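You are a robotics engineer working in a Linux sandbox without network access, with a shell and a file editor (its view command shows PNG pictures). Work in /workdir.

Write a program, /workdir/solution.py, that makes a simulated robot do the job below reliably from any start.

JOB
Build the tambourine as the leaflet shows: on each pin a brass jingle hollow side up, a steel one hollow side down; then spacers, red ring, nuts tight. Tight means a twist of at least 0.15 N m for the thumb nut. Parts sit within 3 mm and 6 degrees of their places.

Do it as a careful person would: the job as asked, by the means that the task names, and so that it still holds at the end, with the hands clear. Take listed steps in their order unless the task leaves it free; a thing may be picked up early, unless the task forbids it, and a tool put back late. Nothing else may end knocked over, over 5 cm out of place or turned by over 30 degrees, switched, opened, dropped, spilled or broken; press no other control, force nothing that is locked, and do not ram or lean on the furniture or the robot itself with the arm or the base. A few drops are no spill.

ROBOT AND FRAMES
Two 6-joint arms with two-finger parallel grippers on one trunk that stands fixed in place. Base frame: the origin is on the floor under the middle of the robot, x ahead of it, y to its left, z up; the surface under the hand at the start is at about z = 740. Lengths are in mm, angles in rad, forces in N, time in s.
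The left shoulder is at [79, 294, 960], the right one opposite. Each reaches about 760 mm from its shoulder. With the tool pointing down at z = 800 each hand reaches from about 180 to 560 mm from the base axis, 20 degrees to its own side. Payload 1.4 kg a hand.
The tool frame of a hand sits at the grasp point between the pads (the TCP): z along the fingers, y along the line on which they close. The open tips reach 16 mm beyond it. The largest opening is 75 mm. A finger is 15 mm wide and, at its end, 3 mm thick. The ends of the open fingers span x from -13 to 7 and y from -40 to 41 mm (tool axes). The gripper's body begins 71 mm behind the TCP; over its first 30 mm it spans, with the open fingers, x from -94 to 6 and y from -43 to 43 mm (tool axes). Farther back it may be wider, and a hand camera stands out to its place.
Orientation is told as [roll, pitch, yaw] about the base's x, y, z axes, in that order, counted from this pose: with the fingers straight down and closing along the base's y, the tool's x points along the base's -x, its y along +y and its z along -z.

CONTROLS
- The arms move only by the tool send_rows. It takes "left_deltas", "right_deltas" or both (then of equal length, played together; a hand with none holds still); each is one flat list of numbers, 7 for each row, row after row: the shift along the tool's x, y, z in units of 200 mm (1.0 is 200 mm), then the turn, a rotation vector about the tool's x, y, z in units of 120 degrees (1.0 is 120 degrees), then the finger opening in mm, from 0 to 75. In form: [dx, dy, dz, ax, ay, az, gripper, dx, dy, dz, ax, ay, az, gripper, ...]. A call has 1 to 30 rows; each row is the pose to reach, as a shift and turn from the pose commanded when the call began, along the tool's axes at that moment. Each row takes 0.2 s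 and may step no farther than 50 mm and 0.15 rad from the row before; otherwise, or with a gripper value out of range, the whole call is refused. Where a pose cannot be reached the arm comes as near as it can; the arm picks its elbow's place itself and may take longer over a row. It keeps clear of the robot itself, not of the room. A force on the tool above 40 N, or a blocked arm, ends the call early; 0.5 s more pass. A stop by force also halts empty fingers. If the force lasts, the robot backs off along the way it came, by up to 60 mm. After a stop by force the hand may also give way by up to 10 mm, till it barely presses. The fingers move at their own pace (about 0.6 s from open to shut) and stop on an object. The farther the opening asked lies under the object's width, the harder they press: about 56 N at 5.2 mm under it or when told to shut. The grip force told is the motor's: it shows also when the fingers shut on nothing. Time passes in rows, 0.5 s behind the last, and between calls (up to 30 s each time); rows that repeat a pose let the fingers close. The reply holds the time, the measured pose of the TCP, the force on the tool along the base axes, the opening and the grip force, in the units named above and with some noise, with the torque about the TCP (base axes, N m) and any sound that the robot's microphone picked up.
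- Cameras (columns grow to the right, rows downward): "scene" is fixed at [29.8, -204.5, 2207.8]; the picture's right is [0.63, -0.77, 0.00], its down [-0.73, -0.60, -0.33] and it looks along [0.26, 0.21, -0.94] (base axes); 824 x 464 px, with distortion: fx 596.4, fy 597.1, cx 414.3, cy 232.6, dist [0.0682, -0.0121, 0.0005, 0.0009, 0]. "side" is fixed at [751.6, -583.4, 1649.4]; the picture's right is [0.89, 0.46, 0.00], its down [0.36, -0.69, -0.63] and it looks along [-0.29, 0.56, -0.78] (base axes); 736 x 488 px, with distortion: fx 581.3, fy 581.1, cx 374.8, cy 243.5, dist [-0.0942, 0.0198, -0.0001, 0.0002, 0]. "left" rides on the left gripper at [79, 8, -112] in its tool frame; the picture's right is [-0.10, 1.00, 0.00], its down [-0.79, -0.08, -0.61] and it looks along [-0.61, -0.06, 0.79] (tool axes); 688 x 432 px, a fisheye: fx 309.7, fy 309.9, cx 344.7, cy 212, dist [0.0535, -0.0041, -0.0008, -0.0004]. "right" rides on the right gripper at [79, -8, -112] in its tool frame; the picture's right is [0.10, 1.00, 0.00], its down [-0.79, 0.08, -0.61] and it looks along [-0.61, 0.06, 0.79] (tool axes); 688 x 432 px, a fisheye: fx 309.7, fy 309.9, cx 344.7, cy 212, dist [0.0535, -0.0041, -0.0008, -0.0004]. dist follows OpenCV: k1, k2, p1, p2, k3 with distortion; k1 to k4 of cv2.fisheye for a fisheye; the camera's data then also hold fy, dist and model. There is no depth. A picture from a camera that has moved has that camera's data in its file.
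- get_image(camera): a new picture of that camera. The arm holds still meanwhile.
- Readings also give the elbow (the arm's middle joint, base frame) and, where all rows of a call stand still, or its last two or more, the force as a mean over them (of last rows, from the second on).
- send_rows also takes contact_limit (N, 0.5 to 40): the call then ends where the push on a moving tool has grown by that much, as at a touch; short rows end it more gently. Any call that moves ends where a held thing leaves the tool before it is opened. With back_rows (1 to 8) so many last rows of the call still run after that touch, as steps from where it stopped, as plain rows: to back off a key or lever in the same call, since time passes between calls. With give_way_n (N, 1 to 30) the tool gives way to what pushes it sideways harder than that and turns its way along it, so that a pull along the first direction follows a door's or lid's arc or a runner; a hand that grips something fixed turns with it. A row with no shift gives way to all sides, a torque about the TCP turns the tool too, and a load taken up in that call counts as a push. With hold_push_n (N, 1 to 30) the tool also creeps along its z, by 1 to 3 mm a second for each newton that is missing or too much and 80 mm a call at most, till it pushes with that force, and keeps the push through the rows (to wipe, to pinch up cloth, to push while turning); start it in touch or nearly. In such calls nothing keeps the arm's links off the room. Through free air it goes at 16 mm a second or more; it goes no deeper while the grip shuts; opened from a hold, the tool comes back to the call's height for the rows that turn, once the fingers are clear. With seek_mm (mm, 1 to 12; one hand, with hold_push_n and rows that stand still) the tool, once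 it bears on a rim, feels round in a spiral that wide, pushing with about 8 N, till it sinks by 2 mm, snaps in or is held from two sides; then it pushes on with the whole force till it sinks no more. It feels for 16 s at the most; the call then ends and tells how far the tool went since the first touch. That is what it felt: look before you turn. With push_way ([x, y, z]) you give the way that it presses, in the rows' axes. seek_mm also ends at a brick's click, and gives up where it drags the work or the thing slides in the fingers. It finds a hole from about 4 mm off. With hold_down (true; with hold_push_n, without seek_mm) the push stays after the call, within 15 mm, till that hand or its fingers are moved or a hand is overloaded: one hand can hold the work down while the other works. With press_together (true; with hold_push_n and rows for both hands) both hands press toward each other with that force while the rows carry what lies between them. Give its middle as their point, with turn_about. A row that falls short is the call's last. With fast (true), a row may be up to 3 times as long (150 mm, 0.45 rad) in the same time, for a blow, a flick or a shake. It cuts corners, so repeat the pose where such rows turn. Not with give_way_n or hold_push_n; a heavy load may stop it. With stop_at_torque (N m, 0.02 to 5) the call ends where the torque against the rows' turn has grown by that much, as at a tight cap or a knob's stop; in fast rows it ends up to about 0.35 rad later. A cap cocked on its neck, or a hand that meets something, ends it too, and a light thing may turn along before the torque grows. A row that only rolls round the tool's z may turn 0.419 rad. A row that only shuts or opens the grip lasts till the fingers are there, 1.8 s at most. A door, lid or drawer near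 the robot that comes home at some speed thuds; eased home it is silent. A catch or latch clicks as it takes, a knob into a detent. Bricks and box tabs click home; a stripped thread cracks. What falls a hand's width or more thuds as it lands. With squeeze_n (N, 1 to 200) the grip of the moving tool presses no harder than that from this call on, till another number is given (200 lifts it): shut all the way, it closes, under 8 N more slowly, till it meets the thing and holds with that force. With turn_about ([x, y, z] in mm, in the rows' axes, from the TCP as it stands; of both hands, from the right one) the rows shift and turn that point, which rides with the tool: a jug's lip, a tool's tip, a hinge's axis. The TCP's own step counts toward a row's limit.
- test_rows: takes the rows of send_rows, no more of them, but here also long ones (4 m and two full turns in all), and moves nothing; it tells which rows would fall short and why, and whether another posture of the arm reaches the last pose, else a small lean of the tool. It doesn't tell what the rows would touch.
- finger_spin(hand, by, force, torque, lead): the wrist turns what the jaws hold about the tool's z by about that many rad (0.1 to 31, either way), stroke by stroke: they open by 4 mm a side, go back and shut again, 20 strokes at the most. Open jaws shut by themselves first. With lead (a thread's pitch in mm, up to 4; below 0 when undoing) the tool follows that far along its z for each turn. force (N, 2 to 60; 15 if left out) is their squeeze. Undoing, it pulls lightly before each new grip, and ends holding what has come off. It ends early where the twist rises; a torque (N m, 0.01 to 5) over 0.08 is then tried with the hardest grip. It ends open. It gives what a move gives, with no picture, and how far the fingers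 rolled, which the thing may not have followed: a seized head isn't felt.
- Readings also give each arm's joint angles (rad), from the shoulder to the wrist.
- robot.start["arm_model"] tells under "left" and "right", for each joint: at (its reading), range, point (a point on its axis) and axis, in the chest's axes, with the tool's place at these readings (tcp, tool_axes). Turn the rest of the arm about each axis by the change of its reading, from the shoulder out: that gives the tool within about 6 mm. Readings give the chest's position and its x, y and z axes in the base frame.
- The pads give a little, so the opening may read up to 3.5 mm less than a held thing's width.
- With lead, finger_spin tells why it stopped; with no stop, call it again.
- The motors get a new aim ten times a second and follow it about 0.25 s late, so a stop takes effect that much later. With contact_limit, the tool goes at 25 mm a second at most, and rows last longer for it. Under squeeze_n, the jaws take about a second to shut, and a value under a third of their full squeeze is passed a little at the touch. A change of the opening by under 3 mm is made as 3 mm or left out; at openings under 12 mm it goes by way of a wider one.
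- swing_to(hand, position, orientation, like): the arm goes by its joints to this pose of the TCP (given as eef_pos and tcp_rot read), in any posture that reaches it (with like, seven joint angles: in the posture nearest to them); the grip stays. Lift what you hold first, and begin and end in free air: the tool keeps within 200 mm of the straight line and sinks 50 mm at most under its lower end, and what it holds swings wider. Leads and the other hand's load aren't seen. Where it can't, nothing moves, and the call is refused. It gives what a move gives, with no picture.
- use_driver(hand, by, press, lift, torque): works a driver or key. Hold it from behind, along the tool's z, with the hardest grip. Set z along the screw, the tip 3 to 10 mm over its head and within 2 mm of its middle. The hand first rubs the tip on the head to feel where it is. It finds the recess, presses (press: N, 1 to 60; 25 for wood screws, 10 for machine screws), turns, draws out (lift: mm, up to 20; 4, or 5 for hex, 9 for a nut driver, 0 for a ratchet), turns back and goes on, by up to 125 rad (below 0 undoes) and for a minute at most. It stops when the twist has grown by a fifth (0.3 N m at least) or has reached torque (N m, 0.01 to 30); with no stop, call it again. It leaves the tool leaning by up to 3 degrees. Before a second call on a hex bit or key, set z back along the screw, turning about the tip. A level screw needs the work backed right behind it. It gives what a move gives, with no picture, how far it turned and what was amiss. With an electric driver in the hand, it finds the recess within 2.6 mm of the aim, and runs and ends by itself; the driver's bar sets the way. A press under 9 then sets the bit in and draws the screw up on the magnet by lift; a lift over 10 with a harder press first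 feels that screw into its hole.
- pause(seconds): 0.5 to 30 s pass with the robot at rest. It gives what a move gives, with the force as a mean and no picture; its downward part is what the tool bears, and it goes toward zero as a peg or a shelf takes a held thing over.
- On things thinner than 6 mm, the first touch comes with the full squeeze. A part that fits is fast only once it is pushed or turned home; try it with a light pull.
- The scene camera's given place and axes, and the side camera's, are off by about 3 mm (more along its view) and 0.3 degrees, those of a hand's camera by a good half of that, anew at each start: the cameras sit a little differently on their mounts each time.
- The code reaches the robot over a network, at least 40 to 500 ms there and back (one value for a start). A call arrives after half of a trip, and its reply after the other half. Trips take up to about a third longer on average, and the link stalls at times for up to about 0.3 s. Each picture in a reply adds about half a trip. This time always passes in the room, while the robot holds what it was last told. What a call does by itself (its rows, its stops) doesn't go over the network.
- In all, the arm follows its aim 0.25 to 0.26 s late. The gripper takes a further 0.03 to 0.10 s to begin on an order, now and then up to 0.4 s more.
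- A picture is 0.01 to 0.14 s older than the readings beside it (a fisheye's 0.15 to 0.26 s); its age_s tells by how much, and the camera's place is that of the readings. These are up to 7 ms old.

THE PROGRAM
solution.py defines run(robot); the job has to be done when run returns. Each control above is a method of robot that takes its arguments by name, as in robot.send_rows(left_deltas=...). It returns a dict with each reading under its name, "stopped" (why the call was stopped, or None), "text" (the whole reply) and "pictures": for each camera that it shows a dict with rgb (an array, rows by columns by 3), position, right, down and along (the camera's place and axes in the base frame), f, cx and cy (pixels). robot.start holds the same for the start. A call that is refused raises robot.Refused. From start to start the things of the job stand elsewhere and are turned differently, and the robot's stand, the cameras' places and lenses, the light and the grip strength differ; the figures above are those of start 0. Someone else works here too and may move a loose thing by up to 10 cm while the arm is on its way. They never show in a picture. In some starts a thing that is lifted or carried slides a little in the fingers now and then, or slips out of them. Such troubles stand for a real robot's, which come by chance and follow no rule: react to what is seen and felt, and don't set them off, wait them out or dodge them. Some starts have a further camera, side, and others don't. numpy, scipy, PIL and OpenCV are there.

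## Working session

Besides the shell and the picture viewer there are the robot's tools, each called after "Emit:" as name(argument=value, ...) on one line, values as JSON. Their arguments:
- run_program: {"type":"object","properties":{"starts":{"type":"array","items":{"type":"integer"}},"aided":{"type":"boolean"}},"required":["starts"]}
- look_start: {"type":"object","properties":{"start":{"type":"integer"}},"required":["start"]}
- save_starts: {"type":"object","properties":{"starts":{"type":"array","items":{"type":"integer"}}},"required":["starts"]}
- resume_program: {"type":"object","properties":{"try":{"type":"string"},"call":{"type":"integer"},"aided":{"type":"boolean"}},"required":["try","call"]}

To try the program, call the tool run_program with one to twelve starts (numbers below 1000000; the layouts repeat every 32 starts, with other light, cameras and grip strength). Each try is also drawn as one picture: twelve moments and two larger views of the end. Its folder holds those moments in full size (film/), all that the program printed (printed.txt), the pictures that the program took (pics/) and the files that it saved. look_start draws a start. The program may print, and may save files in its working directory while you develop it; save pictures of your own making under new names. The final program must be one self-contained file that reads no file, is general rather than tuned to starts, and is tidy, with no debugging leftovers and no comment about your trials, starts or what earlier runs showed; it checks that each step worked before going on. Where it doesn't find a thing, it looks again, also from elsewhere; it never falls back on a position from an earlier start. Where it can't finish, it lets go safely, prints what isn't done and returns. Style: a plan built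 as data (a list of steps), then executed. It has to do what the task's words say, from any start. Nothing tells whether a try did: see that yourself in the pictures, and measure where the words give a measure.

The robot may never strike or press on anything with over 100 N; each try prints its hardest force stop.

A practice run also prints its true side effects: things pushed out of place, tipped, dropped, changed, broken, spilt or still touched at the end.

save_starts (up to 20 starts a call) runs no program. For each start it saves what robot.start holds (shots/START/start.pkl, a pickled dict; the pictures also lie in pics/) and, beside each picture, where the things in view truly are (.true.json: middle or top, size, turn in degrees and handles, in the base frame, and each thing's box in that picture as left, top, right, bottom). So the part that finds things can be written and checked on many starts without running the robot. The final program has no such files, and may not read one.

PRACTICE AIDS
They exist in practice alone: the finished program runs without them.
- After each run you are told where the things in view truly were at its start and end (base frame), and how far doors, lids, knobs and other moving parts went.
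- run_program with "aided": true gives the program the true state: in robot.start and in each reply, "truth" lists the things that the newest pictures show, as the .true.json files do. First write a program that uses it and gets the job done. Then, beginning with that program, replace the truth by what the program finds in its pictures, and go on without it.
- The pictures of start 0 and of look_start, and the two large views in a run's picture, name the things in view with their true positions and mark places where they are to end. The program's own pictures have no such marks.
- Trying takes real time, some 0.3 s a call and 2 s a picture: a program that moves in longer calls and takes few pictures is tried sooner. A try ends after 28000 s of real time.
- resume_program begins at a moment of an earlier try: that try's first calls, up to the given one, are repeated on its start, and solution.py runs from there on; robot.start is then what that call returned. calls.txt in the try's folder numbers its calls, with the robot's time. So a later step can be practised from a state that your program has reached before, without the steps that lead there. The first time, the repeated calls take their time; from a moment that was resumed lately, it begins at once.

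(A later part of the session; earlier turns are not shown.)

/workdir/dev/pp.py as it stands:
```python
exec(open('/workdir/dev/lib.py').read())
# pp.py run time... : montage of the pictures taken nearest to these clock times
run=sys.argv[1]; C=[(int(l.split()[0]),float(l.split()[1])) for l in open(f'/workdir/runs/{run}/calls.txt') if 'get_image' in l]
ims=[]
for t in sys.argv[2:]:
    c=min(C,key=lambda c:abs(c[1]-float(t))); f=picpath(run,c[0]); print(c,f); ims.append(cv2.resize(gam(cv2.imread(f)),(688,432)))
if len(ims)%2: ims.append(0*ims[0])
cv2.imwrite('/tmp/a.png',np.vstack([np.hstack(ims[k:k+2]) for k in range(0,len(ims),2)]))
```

```bash
cd /workdir; cat src/30_fit.py; ls runs | tail -30
```

```text
# ------------------------------------------------------------------------ fitting outlines to edges

class Pose:
    """Place and axes of a part (origin on its axis, z along it), and how well a picture bears it out."""

    def __init__(self, t, R=np.eye(3), share=0.0, count=0, weight=None):
        self.t, self.R = np.array(t, float), R
        self.share, self.count, self.weight = share, count, weight

    def place(self, points):
        return points @ self.R.T + self.t

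    def post(self, index, z):
        """Point at height z on one of the nine posts or holes of a ring."""
        return self.place(BOLT_CIRCLE * ray(index * POST_STEP) + z * UP)

    @property
    def yaw(self):
        return bearing(self.R[:, 0])


def wall_outline(eye, radius, low, high, bevel, facing=1, count=120):
    """Outline of a round wall with rounded edges, seen from the eye: points, tangents, outward directions, weights.

    Where the wall itself is in view its foot bounds it. A wall that mirrors the mat shows no foot
    (low is None): there the top edge serves, for the rough fit alone.
    """
    out = ray(np.arange(count) * 2 * np.pi / count)
    along = np.cross(UP, out)
    outward = facing * np.cross(along, eye - radius * out - high * UP)
    outward /= norm(outward, axis=1)[:, None]
    top = outward[:, 2] > 0
    heights = np.where(top, high - bevel, high - bevel if low is None else low + bevel)
    points = (radius - facing * bevel) * out + heights[:, None] * UP + bevel * outward
    return points, along, outward, np.where(top, 1.0, 0.0 if low is None else 0.3)


def join(*outlines):
    return tuple(np.concatenate(column) for column in zip(*outlines))


def ring_outline(low=None, top=BLACK_HEIGHT, bevel=BLACK_BEVEL, hidden=()):
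    """Outline of a ring, less what lies behind the level discs (middle, radius) in `hidden`."""
    def outline(eye):
        edges = join(wall_outline(eye, RING_OUT, low, top, bevel, 1, 240),
                     wall_outline(eye, RING_IN, low, top, bevel, -1, 190))
        points, shown = edges[0], np.ones(len(edges[0]), bool)
        for middle, radius in hidden:
            passing = points + (eye - points) * ((middle[2] - points[:, 2]) / (eye[2] - points[:, 2]))[:, None]
            shown &= norm(passing - middle, axis=1) > radius
        return tuple(column[shown] for column in edges)

    return outline


RED_OUTLINE = ring_outline(0.0, RED_HEIGHT, RED_BEVEL)


def black_edge(inside, outside, inside_matness, outside_matness):
    return (outside_matness > 0.55) & (inside_matness < 0.7 * outside_matness) & (inside_matness > -0.6)


def red_edge(inside, outside, inside_matness, outside_matness):
    return (inside_matness < -1.2) & (outside_matness > 0.4 * inside_matness)


def find_edges(view, points, along, outward, reach, test):
    """Search across the outline, reach pixels each way, for the edge that passes the colour test."""
    start = view.pixels(points)
    tangent = view.pixels(points + 0.5 * along) - start
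    tangent /= norm(tangent, axis=1)[:, None] + 1e-9
    normal = tangent[:, ::-1] * [1, -1]
    normal *= np.sign((normal * (view.pixels(points + 0.5 * outward) - start)).sum(1))[:, None]
    offsets = np.arange(-reach - 3, reach + 3.01, 0.5)
    line = start[:, None] + normal[:, None] * offsets[:, None]
    colour = sum(sample(view.image, line + k * tangent[:, None]) for k in (-1, 0, 1)) / 3
    matness, free = sample(view.matness, line), sample(view.free, line) > 0.99
    x = np.arange(-5, 6) / 2
    slope = (x * np.exp(-x * x / 1.5)).astype(np.float32)
    change = cv2.filter2D(colour, -1, slope[None] / slope[slope > 0].sum())
    if test is steel_edge:  # steel mirrors light and dark, so only the change of hue tells its edge
        change = 2 * (change - change.mean(2, keepdims=True))
    strength = norm(change, axis=2)
    inside, outside = np.s_[:, 1:-11], np.s_[:, 11:-1]
    middle, before, after = strength[:, 6:-6], strength[:, 5:-7], strength[:, 7:-5]
    seen = free[inside] & free[outside]
    good = seen & (middle >= before) & (middle >= after) & (middle > 8) & test(
        colour[inside], colour[outside], matness[inside], matness[outside])
    score = good * middle / (1 + (offsets[6:-6] / (reach + 1)) ** 2)
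    best = np.arange(len(start)), score.argmax(1)
    shift = offsets[6:-6][best[1]] + 0.25 * (before[best] - after[best]) / np.minimum(
        before[best] - 2 * middle[best] + after[best], -1e-6)
    return start + normal * shift[:, None], normal, good[best], seen[:, seen.shape[1] // 2]


def adjust(view, points, pixels, normals, weights, pose, prior, spread, scale):
    """Move the pose so that its points lie on the measured edges, held to the prior by its spread."""
    R, t = pose.R, pose.t
    for _ in range(5):
        arms = points @ R.T
        here = view.pixels(arms + t)
        misses = ((here - pixels) * normals).sum(1)
        rates = np.stack([((view.pixels(arms + t + 0.1 * e) - here) * normals).sum(1) / 0.1
                          for e in np.eye(3)], 1)
        rates = np.hstack([np.cross(arms, rates), rates])
        w = weights / (1 + (misses / scale) ** 2) / (2 * scale) ** 2
        weight = rates.T @ (rates * w[:, None])
        away = np.r_[turn_of(R @ prior.R.T), t - prior.t]
        step = -np.linalg.solve(weight + np.diag(spread ** -2.0), rates.T @ (w * misses) + away / spread ** 2)
        R, t = turn(step[:3]) @ R, t + step[3:]
    return Pose(t, R, weight=weight), misses


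def fit(view, outline, test, prior, spread, reaches, start=None, extra=None, fixed=()):
    """Fit a part's outline to the picture with narrowing searches. spread: three in rad, three in mm."""
    pose, spread = start or prior, np.array(spread, float)
    for reach in reaches:
        points, along, outward, weights = outline((view.p - pose.t) @ pose.R)
        pixels, normals, found, seen = find_edges(
            view, pose.place(points), along @ pose.R.T, outward @ pose.R.T, reach, test)
        if found.sum() + 3 * len(fixed) < 6:
            return Pose(prior.t, prior.R)
        marks = points[found], pixels[found], normals[found], np.maximum(weights[found], 0.3 * (reach > 5))
        marks = join(marks, *fixed, *(extra(view, pose) if extra and reach < 3 else ()))
        pose, misses = adjust(view, *marks, pose, prior, spread, max(0.35, reach / 5))
    close = np.abs(misses[:found.sum()]) < 1.0
    pose.count = int((close & (weights[found] > 0)).sum())
    pose.share = (weights[found] * close).sum() / max(weights[seen | found].sum(), 1)
    return pose


def post_profile(view, pose, index, reach, bare=14.0):
    """How well a post of the pin ring shows at sideways offsets (mm) from its expected place."""
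    radius, heights = (STUD_RADIUS, np.linspace(37, 45, 9)) if index in STUDS else (
        PIN_RADIUS, np.arange(bare, 31.1))
    axis = np.array([pose.post(index, z) for z in heights])
    side = np.cross(pose.R[:, 2], axis[0] - view.p)
    side /= norm(side)
    offsets = np.arange(-reach - 5, reach + 5.01, 0.125)
    line = view.pixels(axis[:, None] + side * offsets[:, None])
    rows = sample(view.free, line).min(1) > 0.99
    if rows.sum() < 7 or norm(line[0, 0] - line[-1, 0]) < 0.3 * np.ptp(heights):
        return None
    x = np.arange(-8, 9) / 8
    slope = (x * np.exp(-x * x / 0.18)).astype(np.float32)
    edges = np.sqrt(norm(cv2.filter2D(sample(view.image, line[rows]), -1, slope[None]), axis=2)).mean(0)
    n = round(8 * radius)
    score = np.roll(edges, n) + np.roll(edges, -n) - 0.7 * (np.roll(edges, n + 8) + np.roll(edges, -n - 8))
    return offsets[40:-40], score[40:-40], heights[rows].mean(), side


def post_marks(view, pose, posts=range(9), bare=14.0):
    """The posts' sideways places in the picture, as marks for the fit."""
    marks = []
    for index in posts:
        profile = post_profile(view, pose, index, 1.8, bare)
        if profile and 0 < profile[1].argmax() < len(profile[0]) - 1 and profile[1].max() > 4:
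            offsets, score, z, side = profile
            point = pose.post(index, z) + side * offsets[score.argmax()]
            pixel = view.pixels(point)
            upward = view.pixels(point + pose.R[:, 2]) - pixel
            marks.append(([BOLT_CIRCLE * ray(index * POST_STEP) + z * UP], [pixel],
                          [upward[::-1] * [1, -1] / norm(upward)], [4.0]))
    return marks


def turn_to_posts(view, pose, posts=range(9), bare=14.0):
    """The pose turned about its axis till its posts lie on those in the picture, and how well they show."""
    best, fine = (0.0, 0.0), np.radians(np.arange(-5, 5.01, 0.2))
    for coarse in np.radians(np.arange(-60, 60, 10)):
        trial, total = Pose(pose.t, pose.R @ turn(coarse * UP)), 0 * fine
        for index in posts:
            profile = post_profile(view, trial, index, 8, bare)
            if profile:
                offsets, score, _, side = profile
                shifts = BOLT_CIRCLE * fine * (trial.R @ ray(index * POST_STEP + np.pi / 2) @ side)
                total += np.interp(shifts, offsets, score) * (1.5 if index in STUDS else 1)
        best = max(best, (total.max(), coarse + fine[total.argmax()]))
    return Pose(pose.t, pose.R @ turn(best[1] * UP)), best[0]


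def hole_patch(view, pose, index, top):
    """How dark the red ring's face is round one of its holes, and the points of that patch."""
    grid = np.arange(-6.5, 6.6, 0.5)
    local = np.stack(np.broadcast_arrays(grid[:, None], grid[None], 0), -1)
    points = pose.post(index, top) + local @ pose.R.T
    pixels, r = view.pixels(points), norm(local, axis=2)
    if sample(view.free, pixels).min() < 0.99:
        return None
    colour = sample(view.image, pixels)
    red = colour[..., 0] - colour[..., 1]
    face = np.median(red[r > 5.5])
    return (np.clip(1 - red / face, 0, 1) * (r < 6.5), points) if face > 15 else None


def hole_marks(view, pose, holes=range(9), top=RED_HEIGHT):
    """The middles of the red ring's holes in the picture, as marks for the fit."""
    marks = []
    for index in holes:
        patch = hole_patch(view, pose, index, top)
        weights = np.clip(patch[0] - 0.35, 0, 0.3) if patch else np.zeros(1)
        if weights.sum() > 8:
            pixel = view.pixels((patch[1] * weights[..., None]).sum((0, 1)) / weights.sum())
            marks.append(([BOLT_CIRCLE * ray(index * POST_STEP) + top * UP] * 2, [pixel] * 2, np.eye(2), [4.0] * 2))
    return marks


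def turn_to_holes(view, pose, top=RED_HEIGHT, holes=range(9)):
    """The red ring's pose turned, by half a step at most, till its holes lie on those in the picture."""
    angles = np.arange(720) * np.pi / 360
    pixels = view.pixels(pose.place(np.array([r * ray(angles) + top * UP for r in (85.5, 86.2, 87, 87.8, 88.5)])))
    colour = sample(view.image, pixels).mean(0)
    red = colour[:, 0] - colour[:, 1]
    face = np.minimum(np.roll(red, 8), np.roll(red, -8))
    dark = (1 - red / np.maximum(face, 10)).clip(0, 1) * (face > 15)
    dark *= np.min([np.roll(sample(view.free, pixels).min(0), shift) for shift in (-8, 0, 8)], axis=0) > 0.99
    folded = np.roll(dark, 40).reshape(9, 80)[list(holes)].sum(0)
    phase = (np.convolve(folded, [1, 2, 3, 2, 1], "same").argmax() - 40) * np.pi / 360
    return Pose(pose.t, pose.R @ turn(phase * UP))


def turn_to_wide_holes(view, pose):
    """The red ring's pose turned till its wide holes lie on those in the picture, and how surely they do."""
    pose = turn_to_holes(view, pose)
    patches = {index: hole_patch(view, pose, index, RED_HEIGHT) for index in range(9)}
    areas = {index: (patch[0] > 0.5).sum() / 4 for index, patch in patches.items() if patch}
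    excess = np.zeros(3)
    for index, area in areas.items():
        excess[index % 3] += area - np.mean([areas[k % 9] for k in (index - 1, index + 1) if k % 9 in areas] or [area])
    say("holes", np.round(list(areas.values())), list(areas), excess)  # DEV
    return Pose(pose.t, pose.R @ turn(excess.argmax() * POST_STEP * UP)), (excess.max() - np.median(excess)) / 20


def coverage(view, colour, pose, inner, outer):
    """How much of a level annulus round the pose shows this colour, as far as the picture shows it."""
    pixels = view.pixels(pose.place(np.linspace(inner, outer, 8)[:, None, None] * ray(np.arange(48) * np.pi / 24)))
    free = sample(view.free, pixels)
    return (sample(view.colours[colour], pixels) * free).sum() / free.sum() if free.mean() > 0.4 else np.nan


def turn_to_nuts(view, pose, studs, yaw):
    """The pose turned, from about this yaw, till the nuts on these studs lie on those in the picture; how surely."""
    turns = np.radians(np.arange(-180, 180))
    pose = Pose(pose.t, pose.R @ turn((yaw - pose.yaw) * UP))
    dark = np.nan_to_num([coverage(view, "dark", Pose(pose.place(BOLT_CIRCLE * ray(angle) + (STUD_TOP + 3) * UP)), 2, 13)
                          for angle in turns])
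    score = sum(np.roll(dark, -40 * index) for index in studs)
    best = (score - 0.1 * np.abs(turns)).argmax()
    return Pose(pose.t, pose.R @ turn(turns[best] * UP)), 3 * (score[best] - np.percentile(score, 75))


def bead_outline(eye):
    """Where a steel jingle's rounded rim stops showing as steel: on the near side it mirrors the ground."""
    out = ray(np.arange(120) * np.pi / 60)
    points, along = (PARTS["steel jingle"].radius - 1) * out, np.cross(UP, out)
    sight = (eye - points) / norm(eye - points, axis=1)[:, None]
    outward = np.cross(along, sight)
    outward /= norm(outward, axis=1)[:, None]
    return points + outward * (0.8 - 0.45 * (out * sight).sum(1))[:, None], along, outward, np.ones(len(out))


def part_outline(kind):
    """Outline of a small round part: the edges of its wall, and the wall's flanks where it is tall."""
    radius, half = PARTS[kind][:2]
    radius, half, bevel = (radius, half, 0.0) if "jingle" in kind else (radius - 0.1, half - 0.1, 1.1)

    def outline(eye):
        points, along, outward, _ = wall_outline(eye, radius, -half, half, bevel, 1, int(40 + 3.5 * radius))
        edges = points, along, outward, np.ones(len(points))
        if "jingle" in kind or norm(eye[:2]) < 3 * radius:
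            return edges
        out = np.repeat(ray(bearing(eye) + np.arccos(radius / norm(eye[:2])) * np.array([1, -1])), 6, axis=0)
        heights = np.tile(np.linspace(-0.7, 0.7, 6), 2)[:, None] * half
        return join(edges, (radius * out + heights * UP, 0 * out + UP, out, np.ones(12)))

    return bead_outline if kind == "steel jingle" else outline


def eye_marks(view, pose, height, radius, reach=2.0):
    """The middle of a small part's hole in the picture, as a mark for the fit."""
    step, size = 0.25, np.ceil(radius + 1.4)
    grid = np.arange(-reach - size, reach + size + 1e-6, step)
    points = pose.place(np.stack(np.broadcast_arrays(grid[:, None], grid[None], height), -1))
    pixels = view.pixels(points)
    colour, r = np.log(sample(view.image, pixels) + 20), radii(size, step)
    inner, outer = (r < radius - 0.3), (r > radius + 0.3) & (r < size)
    kernel = (inner / inner.sum() - outer / outer.sum()).astype(np.float32)
    n = round(size / step)
    score = norm(cv2.filter2D(colour, -1, kernel), axis=2)[n:-n, n:-n]
    weights = np.clip(score - 0.8 * score.max(), 0, None)
    if score.max() < 0.15 or weights[1:-1, 1:-1].sum() < 0.97 * weights.sum():
        return []
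    pixel = view.pixels((points[n:-n, n:-n] * weights[..., None]).sum((0, 1)) / weights.sum())
    return [([height * UP] * 2, [pixel] * 2, np.eye(2), [10.0] * 2)]


def yellowness(colour):
    return np.log((colour[..., 1] + 6) / (colour[..., 2] + 6))


def brass_edge(inside, outside, inside_matness, outside_matness):
    return (yellowness(inside) > 0.3) & (yellowness(inside) > yellowness(outside) + 0.12) & (inside_matness < 0.5)


def steel_edge(inside, outside, inside_matness, outside_matness):
    plain = (yellowness(inside) < 0.45) & (inside_matness > -0.6) & (inside_matness < 0.8)
    return plain & (np.ptp(outside, axis=-1) > np.ptp(inside, axis=-1) + 6)


def spacer_edge(inside, outside, inside_matness, outside_matness):
    return ((inside[..., 0] > 1.1 * outside[..., 0]) | (outside_matness < 0.3)
            | (outside_matness > inside_matness + 0.25)) & (np.abs(inside_matness) < 1.0)


def nut_edge(inside, outside, inside_matness, outside_matness):
    return inside.max(-1) < 0.65 * outside.max(-1)


EDGES = {"brass jingle": brass_edge, "steel jingle": steel_edge, "spacer": spacer_edge, "nut": nut_edge}


def see_part(view, kind, prior, spread, reaches):
    return fit(view, part_outline(kind), EDGES[kind], prior, spread, reaches)
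033_start10
033_start11
033_start15
033_start16
033_start17
033_start2
033_start3
033_start5
033_start7
033_start9
034_start4
035_start4
036_start9
037_start3
038_start0
038_start1
038_start2
038_start7
039_start0
039_start1
039_start10
039_start102
039_start11
039_start15
039_start17
039_start2
039_start21
039_start3
039_start7
039_start9
```

```bash
cd /workdir; grep -n "STEP\|TROUBLE\|ADRIFT" runs/039_start7/log.txt | tail -22; echo; awk '$1>1760 && $1<2330' runs/039_start7/log.txt | grep -v "approach\|nudge\|  ring " | cut -c1-190 | head -90
```

```text
471:809 ADRIFT right None "ight hand out of reach, approached as far as the arm can: row 2 (row 2: the arm would meet the robot's body; short by 5.0 mm and 0.017 rad)\nright joints allow a turn about the tool's z of: [0.0, -1.92]\nchest position: [-0.1, 0.1, 960.0]\nchest axes: [[1.0, 0.0, 0.0], [0.0, 1.0, 0.0], [0.0, 0.0, 1.0]]"
512:877 STEP put the red ring on 0 call 470
558:958 STEP seat the red ring on the spacers 0 call 505
562:965 STEP screw a nut tight on stud 0 0 call 507
569:978 ADRIFT left None "ht_grip_force: 0.1\nright_joint angles: [-0.698, -0.187, 0.0, 2.072, 1.19, 1.587, -0.199]\nright_elbow: [37.7, -281.0, 1219.0]\nleft joints allow a turn about the tool's z of: [0.0, -1.047]\nchest position: [-0.2, -0.0, 960.0]\nchest axes: [[1.0, 0.0, 0.0001], [0.0, 1.0, 0.0001], [-0.0001, -0.0001, 1.0]]"
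573:986 ADRIFT left stopped in row 8 (left hand): the held thing left the tool; the commanded pose is now the measured one "[37.7, -281.0, 1219.0]\nleft joints allow a turn about the tool's z of: [3.665, -0.524]\nchest position: [-0.1, 0.1, 960.0]\nchest axes: [[1.0, 0.0, 0.0], [0.0, 1.0, 0.0], [0.0, 0.0, 1.0]]\nheard: thud\nstopped in row 8 (left hand): the held thing left the tool; the commanded pose is now the measured one"
574:986 TROUBLE the left hand stopped: stopped in row 8 (left hand): the held thing left the tool; the commanded pose is now the measured one
575:986 STEP screw a nut tight on stud 0 1 call 519
675:1142 TROUBLE the nut does not go onto post 0
676:1142 STEP screw a nut tight on stud 0 2 call 617
739:1228 ADRIFT left stopped in row 18 (left hand): the torque grew by the amount asked; the commanded pose is now the measured one "ow: [37.7, -281.0, 1219.0]\nleft joints allow a turn about the tool's z of: [1.222, -2.967]\nchest position: [-0.1, 0.1, 960.0]\nchest axes: [[1.0, 0.0, 0.0], [0.0, 1.0, 0.0], [0.0, 0.0, 1.0]]\nstopped in row 18 (left hand): the torque grew by the amount asked; the commanded pose is now the measured one"
914:2081 TROUBLE the nut on stud 0 does not get tight
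915:2081 STEP screw a nut tight on stud 0 3 call 1007
1092:2930 TROUBLE the nut on stud 0 does not get tight
1093:2930 STEP screw a nut tight on stud 0 4 call 1337
1265:3773 TROUBLE the nut on stud 0 does not get tight
1266:3773 STEP screw a nut tight on stud 0 5 call 1663
1439:4618 TROUBLE the nut on stud 0 does not get tight
1440:4618 STEP screw a nut tight on stud 0 6 call 1989
1611:5456 TROUBLE the nut on stud 0 does not get tight
1612:5456 STEP screw a nut tight on stud 0 7 call 2315
1749:6097 TROUBLE the left hand is held up on its way to [428.  39. 796.]

1770    nut 0.75 69 [-0.7  0.3 43.5] [-1.1  1.  12.5] [344.3  26.3 739.2] yaw 8.0
1780    stroke 28 10 0.0 [ 1.2 -0.4  8.9] [0. 3. 6.] False
1790    nut 0.84 77 [-0.  -0.1 43.7] [ 0.6 -1.9 11.5] [343.9  26.4 739.4] yaw 8.0
1801    stroke 28 10 0.0 [ 1.  -0.9  8. ] [-4. 11.  8.] False
1810    nut 0.86 79 [-0.2  0.1 43.5] [-0.3  0.2 13.6] [343.2  27.1 739.3] yaw 8.0
1823    stroke 28 10 0.0 [ 1.  -1.3  9.8] [7. 6. 7.] False
1832    nut 0.8 74 [-0.1 -0.1 43.3] [-0.5 -3.3 12.3] [344.9  27.5 739. ] yaw 8.2
1837    nut 0.82 75 [ 0.  -0.2 43.3] [ 1.6 -0.5 12.7] [344.3  26.4 739.3] yaw 8.0
1848    stroke 28 10 0.0 [1.7 0.  9.5] [ 0. -1.  7.] False
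1858    nut 0.6 55 [-0.6  0.2 43.5] [ 0.1  0.9 13.1] [344.3  26.6 739.6] yaw 8.0
1858    nut 0.75 69 [-1.1  0.6 43.3] [-0.2  1.5 13.3] [344.3  26.6 739.6] yaw 8.0
1868    stroke 28 10 0.0 [ 3.7 -0.8  9.4] [8. 6. 7.] False
1878    nut 0.84 77 [-0.2  0.  43.3] [ 0.2 -1.2 12.6] [344.1  27.7 739.2] yaw 8.0
1889    stroke 28 10 0.0 [ 2.6 -1.1  8.4] [ 9.  8. 10.] False
1898    nut 0.88 81 [-0.7  0.2 43.2] [ 0.3  2.  12.7] [344.3  27.2 739.3] yaw 8.1
1909    stroke 28 10 0.0 [ 2.5 -0.5  9. ] [3. 1. 8.] False
1919    nut 0.73 67 [-0.6  0.3 43. ] [ 0.8 -1.3 12.6] [344.3  27.2 739.3] yaw 8.0
1929    stroke 28 10 0.0 [2.2 0.5 9.3] [ 3.  4. 11.] False
1939    nut 0.83 76 [-0.2  0.  43.2] [ 0.4 -1.8 12.6] [344.6  27.2 739.2] yaw 7.9
1950    stroke 28 10 0.0 [ 2.2 -0.4 10.1] [3. 3. 7.] False
1960    nut 0.5 46 [-0.6  0.3 44.7] [ 1.  -1.  10.9] [344.4  26.5 739.4] yaw 7.8
1960    nut 0.82 75 [-1.   1.1 43.8] [ 0.3 -0.4 11.8] [344.4  26.5 739.4] yaw 7.8
1970    stroke 28 10 0.0 [ 1.9 -1.5  8.3] [ 4.  8. 10.] False
1980    nut 0.73 67 [-0.4  0.1 42.7] [-0.1 -0.9 14.4] [344.6  27.3 739.3] yaw 8.2
1992    stroke 28 10 0.0 [ 1.6 -0.6  9.6] [6. 1. 4.] False
2001    nut 0.86 79 [-0.3  0.1 43.9] [ 2.1 -0.6 11.9] [344.3  26.9 739.2] yaw 7.9
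2012    stroke 28 10 0.0 [1.5 0.2 9.1] [8. 7. 9.] False
2022    nut 0.74 68 [-0.6  0.3 43.4] [-0.1  0.5 13.7] [344.3  27.2 739.3] yaw 8.0
2035    stroke 28 10 0.0 [ 2.3 -1.4  8.6] [ 2. -4.  7.] False
2044    nut 0.84 77 [-0.5  0.3 44.9] [ 0.5 -0.5 11. ] [344.9  27.1 739.4] yaw 7.9
2056    stroke 28 10 0.0 [ 1.9 -2.2  9.6] [ 5.  9. 12.] False
2065    nut 0.76 70 [-0.6  0.2 42.9] [ 0.4  1.4 14.3] [343.9  26.4 739.4] yaw 8.0
2076    stroke 28 10 0.0 [ 2.8 -1.2  9. ] [ 5. 15.  9.] False
2081 TROUBLE the nut on stud 0 does not get tight
2081 STEP screw a nut tight on stud 0 3 call 1007
2085 overview {'red ring': [[342.0, 36.0]], 'nut': [[493.0, 331.0], [439.0, 383.0]]}
2095    nut 0.28 26 [-0.  -0.  52.6] [-0.2  0.1 12.7] [343.9  27.5 739.5] yaw 7.8
2095    nut 0.84 77 [-0.5 -0.5 45.1] [ 0.4  0.3 20.2] [343.9  27.5 739.5] yaw 7.8
2099    nut 0.82 75 [ 0.  -0.1 43.3] [-1.   1.1 14.8] [343.5  27.7 739.5] yaw 7.8
2109    stroke 28 10 0.0 [ 0.8 -0.9  9.4] [ 3. 16.  9.] False
2118    nut 0.78 72 [-0.2 -0.  43.3] [-0.3  0.7 13.9] [344.2  28.1 739.2] yaw 7.8
2129    stroke 28 10 0.0 [ 1.2 -0.4  8.5] [0. 5. 4.] False
2138    nut 0.58 53 [-0.6  0.3 44.4] [ 1.5 -1.  11.8] [344.5  27.1 739.3] yaw 7.6
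2138    nut 0.8 74 [-0.7  1.2 43.3] [ 0.7 -0.6 12.9] [344.5  27.1 739.3] yaw 7.6
2150    stroke 28 10 0.0 [ 2.1 -0.9  9.8] [ 8.  6. 10.] False
2160    nut 0.76 70 [-0.8  0.3 43.4] [ 0.9  0.5 12.1] [345.2  27.1 739.5] yaw 7.9
2172    stroke 28 10 0.0 [ 1.6 -0.7  9.1] [ 6.  3. 10.] False
2181    nut 0.87 80 [-0.2 -0.  43.8] [ 1.3 -0.3 13. ] [343.6  27.2 739.1] yaw 7.8
2192    stroke 28 10 0.0 [ 1.2 -0.5  8.8] [3. 8. 9.] False
2202    nut 0.78 72 [-0.6  0.2 42.6] [-0.7 -0.7 13.5] [344.5  27.4 739.5] yaw 8.0
2212    stroke 28 10 0.0 [ 2.2 -0.5  9.5] [ 4. -2. 10.] False
2222    nut 0.65 60 [-0.7  0.3 43.3] [-0.1 -1.  11.7] [344.7  26.8 739.1] yaw 7.9
2233    stroke 28 10 0.0 [ 2.7  0.  10.3] [8. 9. 9.] False
2243    nut 0.83 76 [-0.1 -0.  43.3] [-0.7  0.7 13.4] [343.6  27.7 739. ] yaw 7.8
2254    stroke 28 10 0.0 [ 3.  -1.3  9.5] [4. 2. 5.] False
2264    nut 0.82 75 [-0.8  0.4 43.4] [-0.2  0.3 12.5] [344.5  26.8 739.3] yaw 7.8
2274    stroke 28 10 0.0 [ 1.6 -0.2  8.8] [4. 6. 5.] False
2284    nut 0.68 63 [-0.6  0.3 43.1] [-0.1  0.1 13. ] [344.2  27.2 739.5] yaw 7.8
2295    stroke 28 10 0.0 [ 1.5 -1.2  9.9] [5. 8. 4.] False
2305    nut 0.73 67 [-0.5  0.2 43.6] [ 0.6 -1.7 13.3] [344.3  27.1 739.2] yaw 7.7
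2316    stroke 28 10 0.0 [ 2.3 -2.1  9. ] [ 4. 16. 10.] False
2325    nut 0.8 74 [-0.6  0.2 43.3] [ 0.8 -0.1 14.5] [343.9  26.7 739.2] yaw 7.8
```

```bash
cd /workdir; grep -n "TROUBLE\|ADRIFT\|fallen\|inspected\|GAVE" runs/039_start102/log.txt | cut -c1-220 | head -50; cat runs/039_start102/printed.txt | tail -20
```

```text
190:349 TROUBLE the brass jingle is not on post 7
203:378   fallen [([350.0, 6.0], 0.94), ([410.0, -124.0], 0.21)]
207:398   inspected (np.float64(0.71), array([349. ,   3. , 759.2]), array([  0.8,   2.7, 100. ])) {'name': 'brass jingle', 'centre': [349.0, 10.0, 755.0], 'size': [46.0, 44.0, 6.0], 'yaw': -154.0, 'tilt': 0, 'foot_top_z
399:737 ADRIFT left stopped in row 4 (left hand): the held thing left the tool; the commanded pose is now the measured one "ght_elbow: [54.1, -296.0, 1222.9]\nleft joints allow a turn about the tool's z of: [0.698, -3.49
400:737 TROUBLE the left hand stopped: stopped in row 4 (left hand): the held thing left the tool; the commanded pose is now the measured one
413:767   fallen [([558.0, 58.0], 0.92), ([650.0, 216.0], 0.5), ([724.0, 74.0], 0.49), ([242.0, 66.0], 0.46)]
462:899   fallen [([414.0, 136.0], 0.5), ([724.0, 74.0], 0.49), ([242.0, 66.0], 0.47), ([762.0, 258.0], 0.39)]
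482:968 TROUBLE the spacer at [728.  55. 748.] is out of reach
495:999   fallen [([364.0, 182.0], 0.5), ([724.0, 72.0], 0.49), ([242.0, 66.0], 0.46), ([764.0, 258.0], 0.39)]
516:1067 TROUBLE the spacer at [728.  55. 748.] is out of reach
529:1098   fallen [([724.0, 74.0], 0.49), ([308.0, 194.0], 0.46), ([764.0, 258.0], 0.39), ([244.0, 138.0], 0.38)]
552:1167 TROUBLE the spacer at [728.  55. 748.] is out of reach
565:1198   fallen [([724.0, 72.0], 0.49), ([224.0, 118.0], 0.46), ([762.0, 258.0], 0.39), ([786.0, -580.0], 0.38)]
584:1290 TROUBLE no spacer is to be found
597:1317   fallen [([764.0, 258.0], 0.38), ([786.0, -580.0], 0.38), ([760.0, -150.0], 0.32), ([760.0, -98.0], 0.32)]
604:1371 TROUBLE no loose spacer is to be seen
617:1399   fallen [([786.0, -580.0], 0.38), ([760.0, -150.0], 0.33), ([598.0, 530.0], 0.31), ([762.0, 84.0], 0.29)]
622:1449 TROUBLE no loose spacer is to be seen
635:1477   fallen [([786.0, -580.0], 0.38), ([554.0, 530.0], 0.31), ([254.0, 206.0], 0.29), ([576.0, 360.0], 0.29)]
648:1558 TROUBLE no loose spacer is to be seen
661:1586   fallen [([786.0, -580.0], 0.38), ([546.0, 526.0], 0.31), ([576.0, 360.0], 0.3), ([782.0, 64.0], 0.28)]
669:1650 TROUBLE no loose spacer is to be seen
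670:1655 GAVE UP 17
put a brass jingle on pin 7: the brass jingle is not on post 7
put a spacer on stud 0: the left hand stopped: stopped in row 4 (left hand): the held thing left the tool; the commanded pose is now the measured one
put a spacer on stud 3: the spacer at [728.  55. 748.] is out of reach
put a spacer on stud 3: the spacer at [728.  55. 748.] is out of reach
put a spacer on stud 3: the spacer at [728.  55. 748.] is out of reach
put a spacer on stud 3: no spacer is to be found
put a spacer on stud 3: no loose spacer is to be seen
put a spacer on stud 3: no loose spacer is to be seen
put a spacer on stud 3: no loose spacer is to be seen
put a spacer on stud 3: no loose spacer is to be seen
```

```bash
cd /workdir; for r in runs/03[389]_start*; do n=$(grep -c "TROUBLE the .* left the tool" $r/log.txt); echo -n "$(basename $r):$n "; done; echo; sed -n 562,742p runs/039_start7/log.txt | grep -v "approach\|nudge\|  ring \|TRUTH" | cut -c1-170 | head -60; cat dev/lib.py
```

```text
033_start0:1 033_start1:0 033_start10:2 033_start11:0 033_start15:1 033_start16:0 033_start17:1 033_start2:2 033_start3:0 033_start5:1 033_start7:1 033_start9:0 038_start0:2 038_start1:2 038_start2:2 038_start7:0 039_start0:1 039_start1:0 039_start10:0 039_start102:1 039_start11:0 039_start15:0 039_start17:0 039_start2:0 039_start21:0 039_start3:0 039_start7:1 039_start9:0 
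965 STEP screw a nut tight on stud 0 0 call 507
971    lying 1.0 92 [ 1.1 -6.3 -1.6]
971    lying 1.0 92 [ 0.7  0.5 -1.6]
971   fetch left nut [247. 306.] lean 0.0 1.0 92 [ 0.8 -6.5 -0.8] None
975    lying 1.0 92 [ 0.9 -0.1  0.3]
975   around [-0.3 -0.6  0. ]
978 ADRIFT left None "ht_grip_force: 0.1\nright_joint angles: [-0.698, -0.187, 0.0, 2.072, 1.19, 1.587, -0.199]\nright_elbow: [37.7, -281.0, 1219.0]\nleft joints allow a 
978   touch -1.2 [ 0.3  1.5 11.9]
978    lying 0.96 51 [-1.  -0.1  0.1]
980   closed 22.2 [-0.7  0.7  6.2]
986 ADRIFT left stopped in row 8 (left hand): the held thing left the tool; the commanded pose is now the measured one "[37.7, -281.0, 1219.0]\nleft joints allow a turn a
986 TROUBLE the left hand stopped: stopped in row 8 (left hand): the held thing left the tool; the commanded pose is now the measured one
986 STEP screw a nut tight on stud 0 1 call 519
990 overview {'red ring': [[343.0, 35.0]], 'nut': [[493.0, 331.0], [439.0, 384.0]]}
1009   seated nut 0 0.0 0 [0. 0. 0.] brass 0.00 None
1009   seated nut 0 0.0 0 [0. 0. 0.] brass 0.00 None
1009   seated nut 0 0.0 0 [0. 0. 0.] brass 0.00 None
1015 overview {'red ring': [[343.0, 35.0]], 'nut': [[493.0, 331.0], [439.0, 384.0]]}
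1015   fallen [([386.0, 244.0], 0.86), ([276.0, 22.0], 0.68), ([834.0, 62.0], 0.48), ([364.0, 104.0], 0.43)]
1032    lying 0.97 89 [ 2.2  1.3 -7.1]
1032    lying 0.95 87 [ 2.3 -1.  -6.3]
1032    lying 0.95 87 [ 0.3 -2.8 -5.1]
1038    lying 0.82 75 [ 0.1 -0.3 -4.7]
1038   around [ 0.6 -0.1  0.1]
1042   touch -0.1 [-1.1  0.   5. ]
1042    lying 0.86 49 [ 1.3  0.4 -3.2]
1043   closed 22.4 [ 0.7 -0.   6.7]
1051     held 0.93 21 [ 0.7 -0.3  5.3] [-10.7  12.5]
1051    hover [57.7  8.6 56.5] [ 4.4 -4.9 24.6]
1056     held 0.97 33 [ 0.9 -0.1  5.9] [-1.2 -5.3]
1056    hover [52.  -7.2 26.4] [ 6.1 -3.2 21.9]
1065    dip 9 [-1.1  0.2 -1. ] [-2.9  0.5  3.7]
1065    contact [-1.1  0.2 -1. ] 0.79 26 [-0.1 -0.1  0.1] depth 0.0
1067     held 0.79 27 [ 0.8 -0.1  5.8] [-0.1 -4.9]
1071    dip 9 [ 0.6 -0.5 -0.2] [-2.6  1.5  4.8]
1071    contact [ 0.6 -0.5 -0.2] 0.71 24 [-0.1  0.   0. ] depth -0.9
1073     held 1.16 26 [ 0.6 -0.2  5.7] [ 0.3 -5.1]
1078    dip 9 [-2.8 -0.  -0.3] [-2.9  0.9  4.3]
1078    contact [-2.8 -0.  -0.3] 0.7 23 [-0.1 -0.2 -0.2] depth -1.1
1080     held 0.76 26 [ 0.8 -0.2  5.8] [ 0.2 -4.4]
1084    dip 9 [ 2.  -0.8  1. ] [-2.3  0.1  3.3]
1084    contact [ 2.  -0.8  1. ] 0.79 26 [ 0.   0.  -0.1] depth -1.4
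1086     held 0.97 33 [ 0.8 -0.2  5.8] [ 0.5 -6.2]
1090    dip 9 [-2.4  1.8 -0.6] [-2.7  1.3  5.3]
1090    contact [-2.4  1.8 -0.6] 0.79 26 [-0.  -0.1  0. ] depth -0.5
1092     held 0.68 23 [ 0.8 -0.2  5.8] [ 0.9 -5.1]
1098    dip 9 [-0.  -3.   0.2] [-2.1  1.1  4.5]
1098    contact [-0.  -3.   0.2] 0.82 28 [-0.1  0.  -0. ] depth -1.0
1100     held 0.82 28 [ 0.8 -0.2  5.8] [ 0.5 -6.2]
1105    dip 9 [0.9 1.5 0.1] [-2.5  0.7  5.3]
1105    contact [0.9 1.5 0.1] 0.82 28 [-0.1 -0.  -0. ] depth -0.8
1107     held 1.37 33 [ 0.6 -0.3  5.7] [ 1.6 -6. ]
1113    dip 9 [-0.9 -1.9 -0.1] [-1.5  1.   4.1]
1113    contact [-0.9 -1.9 -0.1] 0.74 26 [-0.1 -0.1 -0.3] depth -0.7
1115     held 1.07 25 [ 0.5 -0.5  5.3] [-4.1  2.1]
1121    dip 9 [-0.4 -0.6  0.8] [-2.9  0.6  4.7]
1121    contact [-0.4 -0.6  0.8] 0.69 24 [ 0.1 -0.1  0.1] depth -0.8
1123     held 1.0 21 [ 0.6 -0.5  5.7] [-1.5 -0.6]
1131    dip 9 [-4.6  0.6 -1.2] [-3.3  1.3  5.4]
1131    contact [-4.6  0.6 -1.2] 0.7 23 [-0.4  0.2  0.1] depth -0.1
import glob,pickle,sys,json
_g=globals()
for f in sorted(glob.glob('/workdir/src/*.py')): exec(compile(open(f).read(),f,'exec'),_g)
np.set_printoptions(precision=2,suppress=True,linewidth=200)
def loadpic(path):
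    d=json.load(open(path.replace('.png','.json'))); d['rgb']=cv2.imread(path)[...,::-1].copy(); return d
def nominal_mount(side):
    y=1 if side=='left' else -1
    al=np.array([-0.6095,-0.0592*y,0.7906]); ri=np.array([-0.0975*y,0.9952,0]); al/=norm(al); ri-=al*(ri@al); ri/=norm(ri)
    return np.array([79.3,8.*y,-112]),np.array([ri,np.cross(al,ri),al]).T
def gam(im): return (255*(np.clip(im,0,255)/255.)**0.7).astype(np.uint8)
def overlay(v,outline,test,f,sc=2,box=None,reach=2):
    pts,al,ou,w=outline((v.p-f.t)@f.R); px,n,found,seen=find_edges(v,f.place(pts),al@f.R.T,ou@f.R.T,reach,test); u=v.pixels(f.place(pts))
    im=cv2.resize(gam(v.image[...,::-1]),None,fx=sc,fy=sc,interpolation=cv2.INTER_CUBIC); im=np.ascontiguousarray(im)
    for a,b,nn,g,s,ww in zip(u,px,n,found,seen,w):
        if not (g or s): continue
        q=tuple(np.round((a+.5)*sc-.5).astype(int).tolist()); m=(b-a)@nn
        cv2.circle(im,q,1,((0,255,255) if ww>.5 else (255,255,0)) if g else (0,0,255),-1)
        if g: cv2.line(im,q,tuple(np.round((a+.5)*sc-.5+nn*m*15).astype(int).tolist()),(255,0,255),1)
    return im
def rough_ring(v,near,reach):
    m,fr,P=plan_view(v,np.clip(1-np.abs(v.matness)/0.6,0,1)*2-.4,near,748,120+reach,2.)
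    g=radii(120,2.); K=((g>76)&(g<98))*1.; K-=((g>55)&(g<120)&(K==0))*.3
    S=cv2.filter2D(m*fr,-1,K)[60:-60,60:-60]; return P[60:-60,60:-60][np.unravel_index(S.argmax(),S.shape)]
def dot(im,v,P,sc,col=(0,0,255),r=2):
    for u in np.atleast_2d(v.pixels(np.array(P))): cv2.circle(im,tuple(np.round((u+.5)*sc-.5).astype(int).tolist()),r,col,-1)
def handview(path,op):
    side='left' if 'left' in path else 'right'; v=View(loadpic(path)); mp,mR=nominal_mount(side); R=v.R@mR.T; p=v.p-R@mp; v.tool=p,R
    for b in gripper_bodies(op): v.cover(v.free,b@R.T+p,5)
    return v

def picpath(run,call):
    calls=[int(l.split()[0]) for l in open(f'/workdir/runs/{run}/calls.txt') if 'get_image' in l]
    pics=sorted((f for f in glob.glob(f'/workdir/runs/{run}/pics/*.png') if int(f.split('/')[-1].split('_')[0])>0),key=lambda f:int(f.split('/')[-1].split('_')[0]))
    return pics[len(pics)-len(calls)+calls.index(call)]
```

```bash
cd /workdir; python dev/pp.py 039_start7 1020 1030 1040 1300
```

```text
(535, 1022.0) /workdir/runs/039_start7/pics/588_left.png
(539, 1032.0) /workdir/runs/039_start7/pics/592_left.png
(544, 1041.5) /workdir/runs/039_start7/pics/597_left.png
(711, 1305.0) /workdir/runs/039_start7/pics/768_left.png
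```

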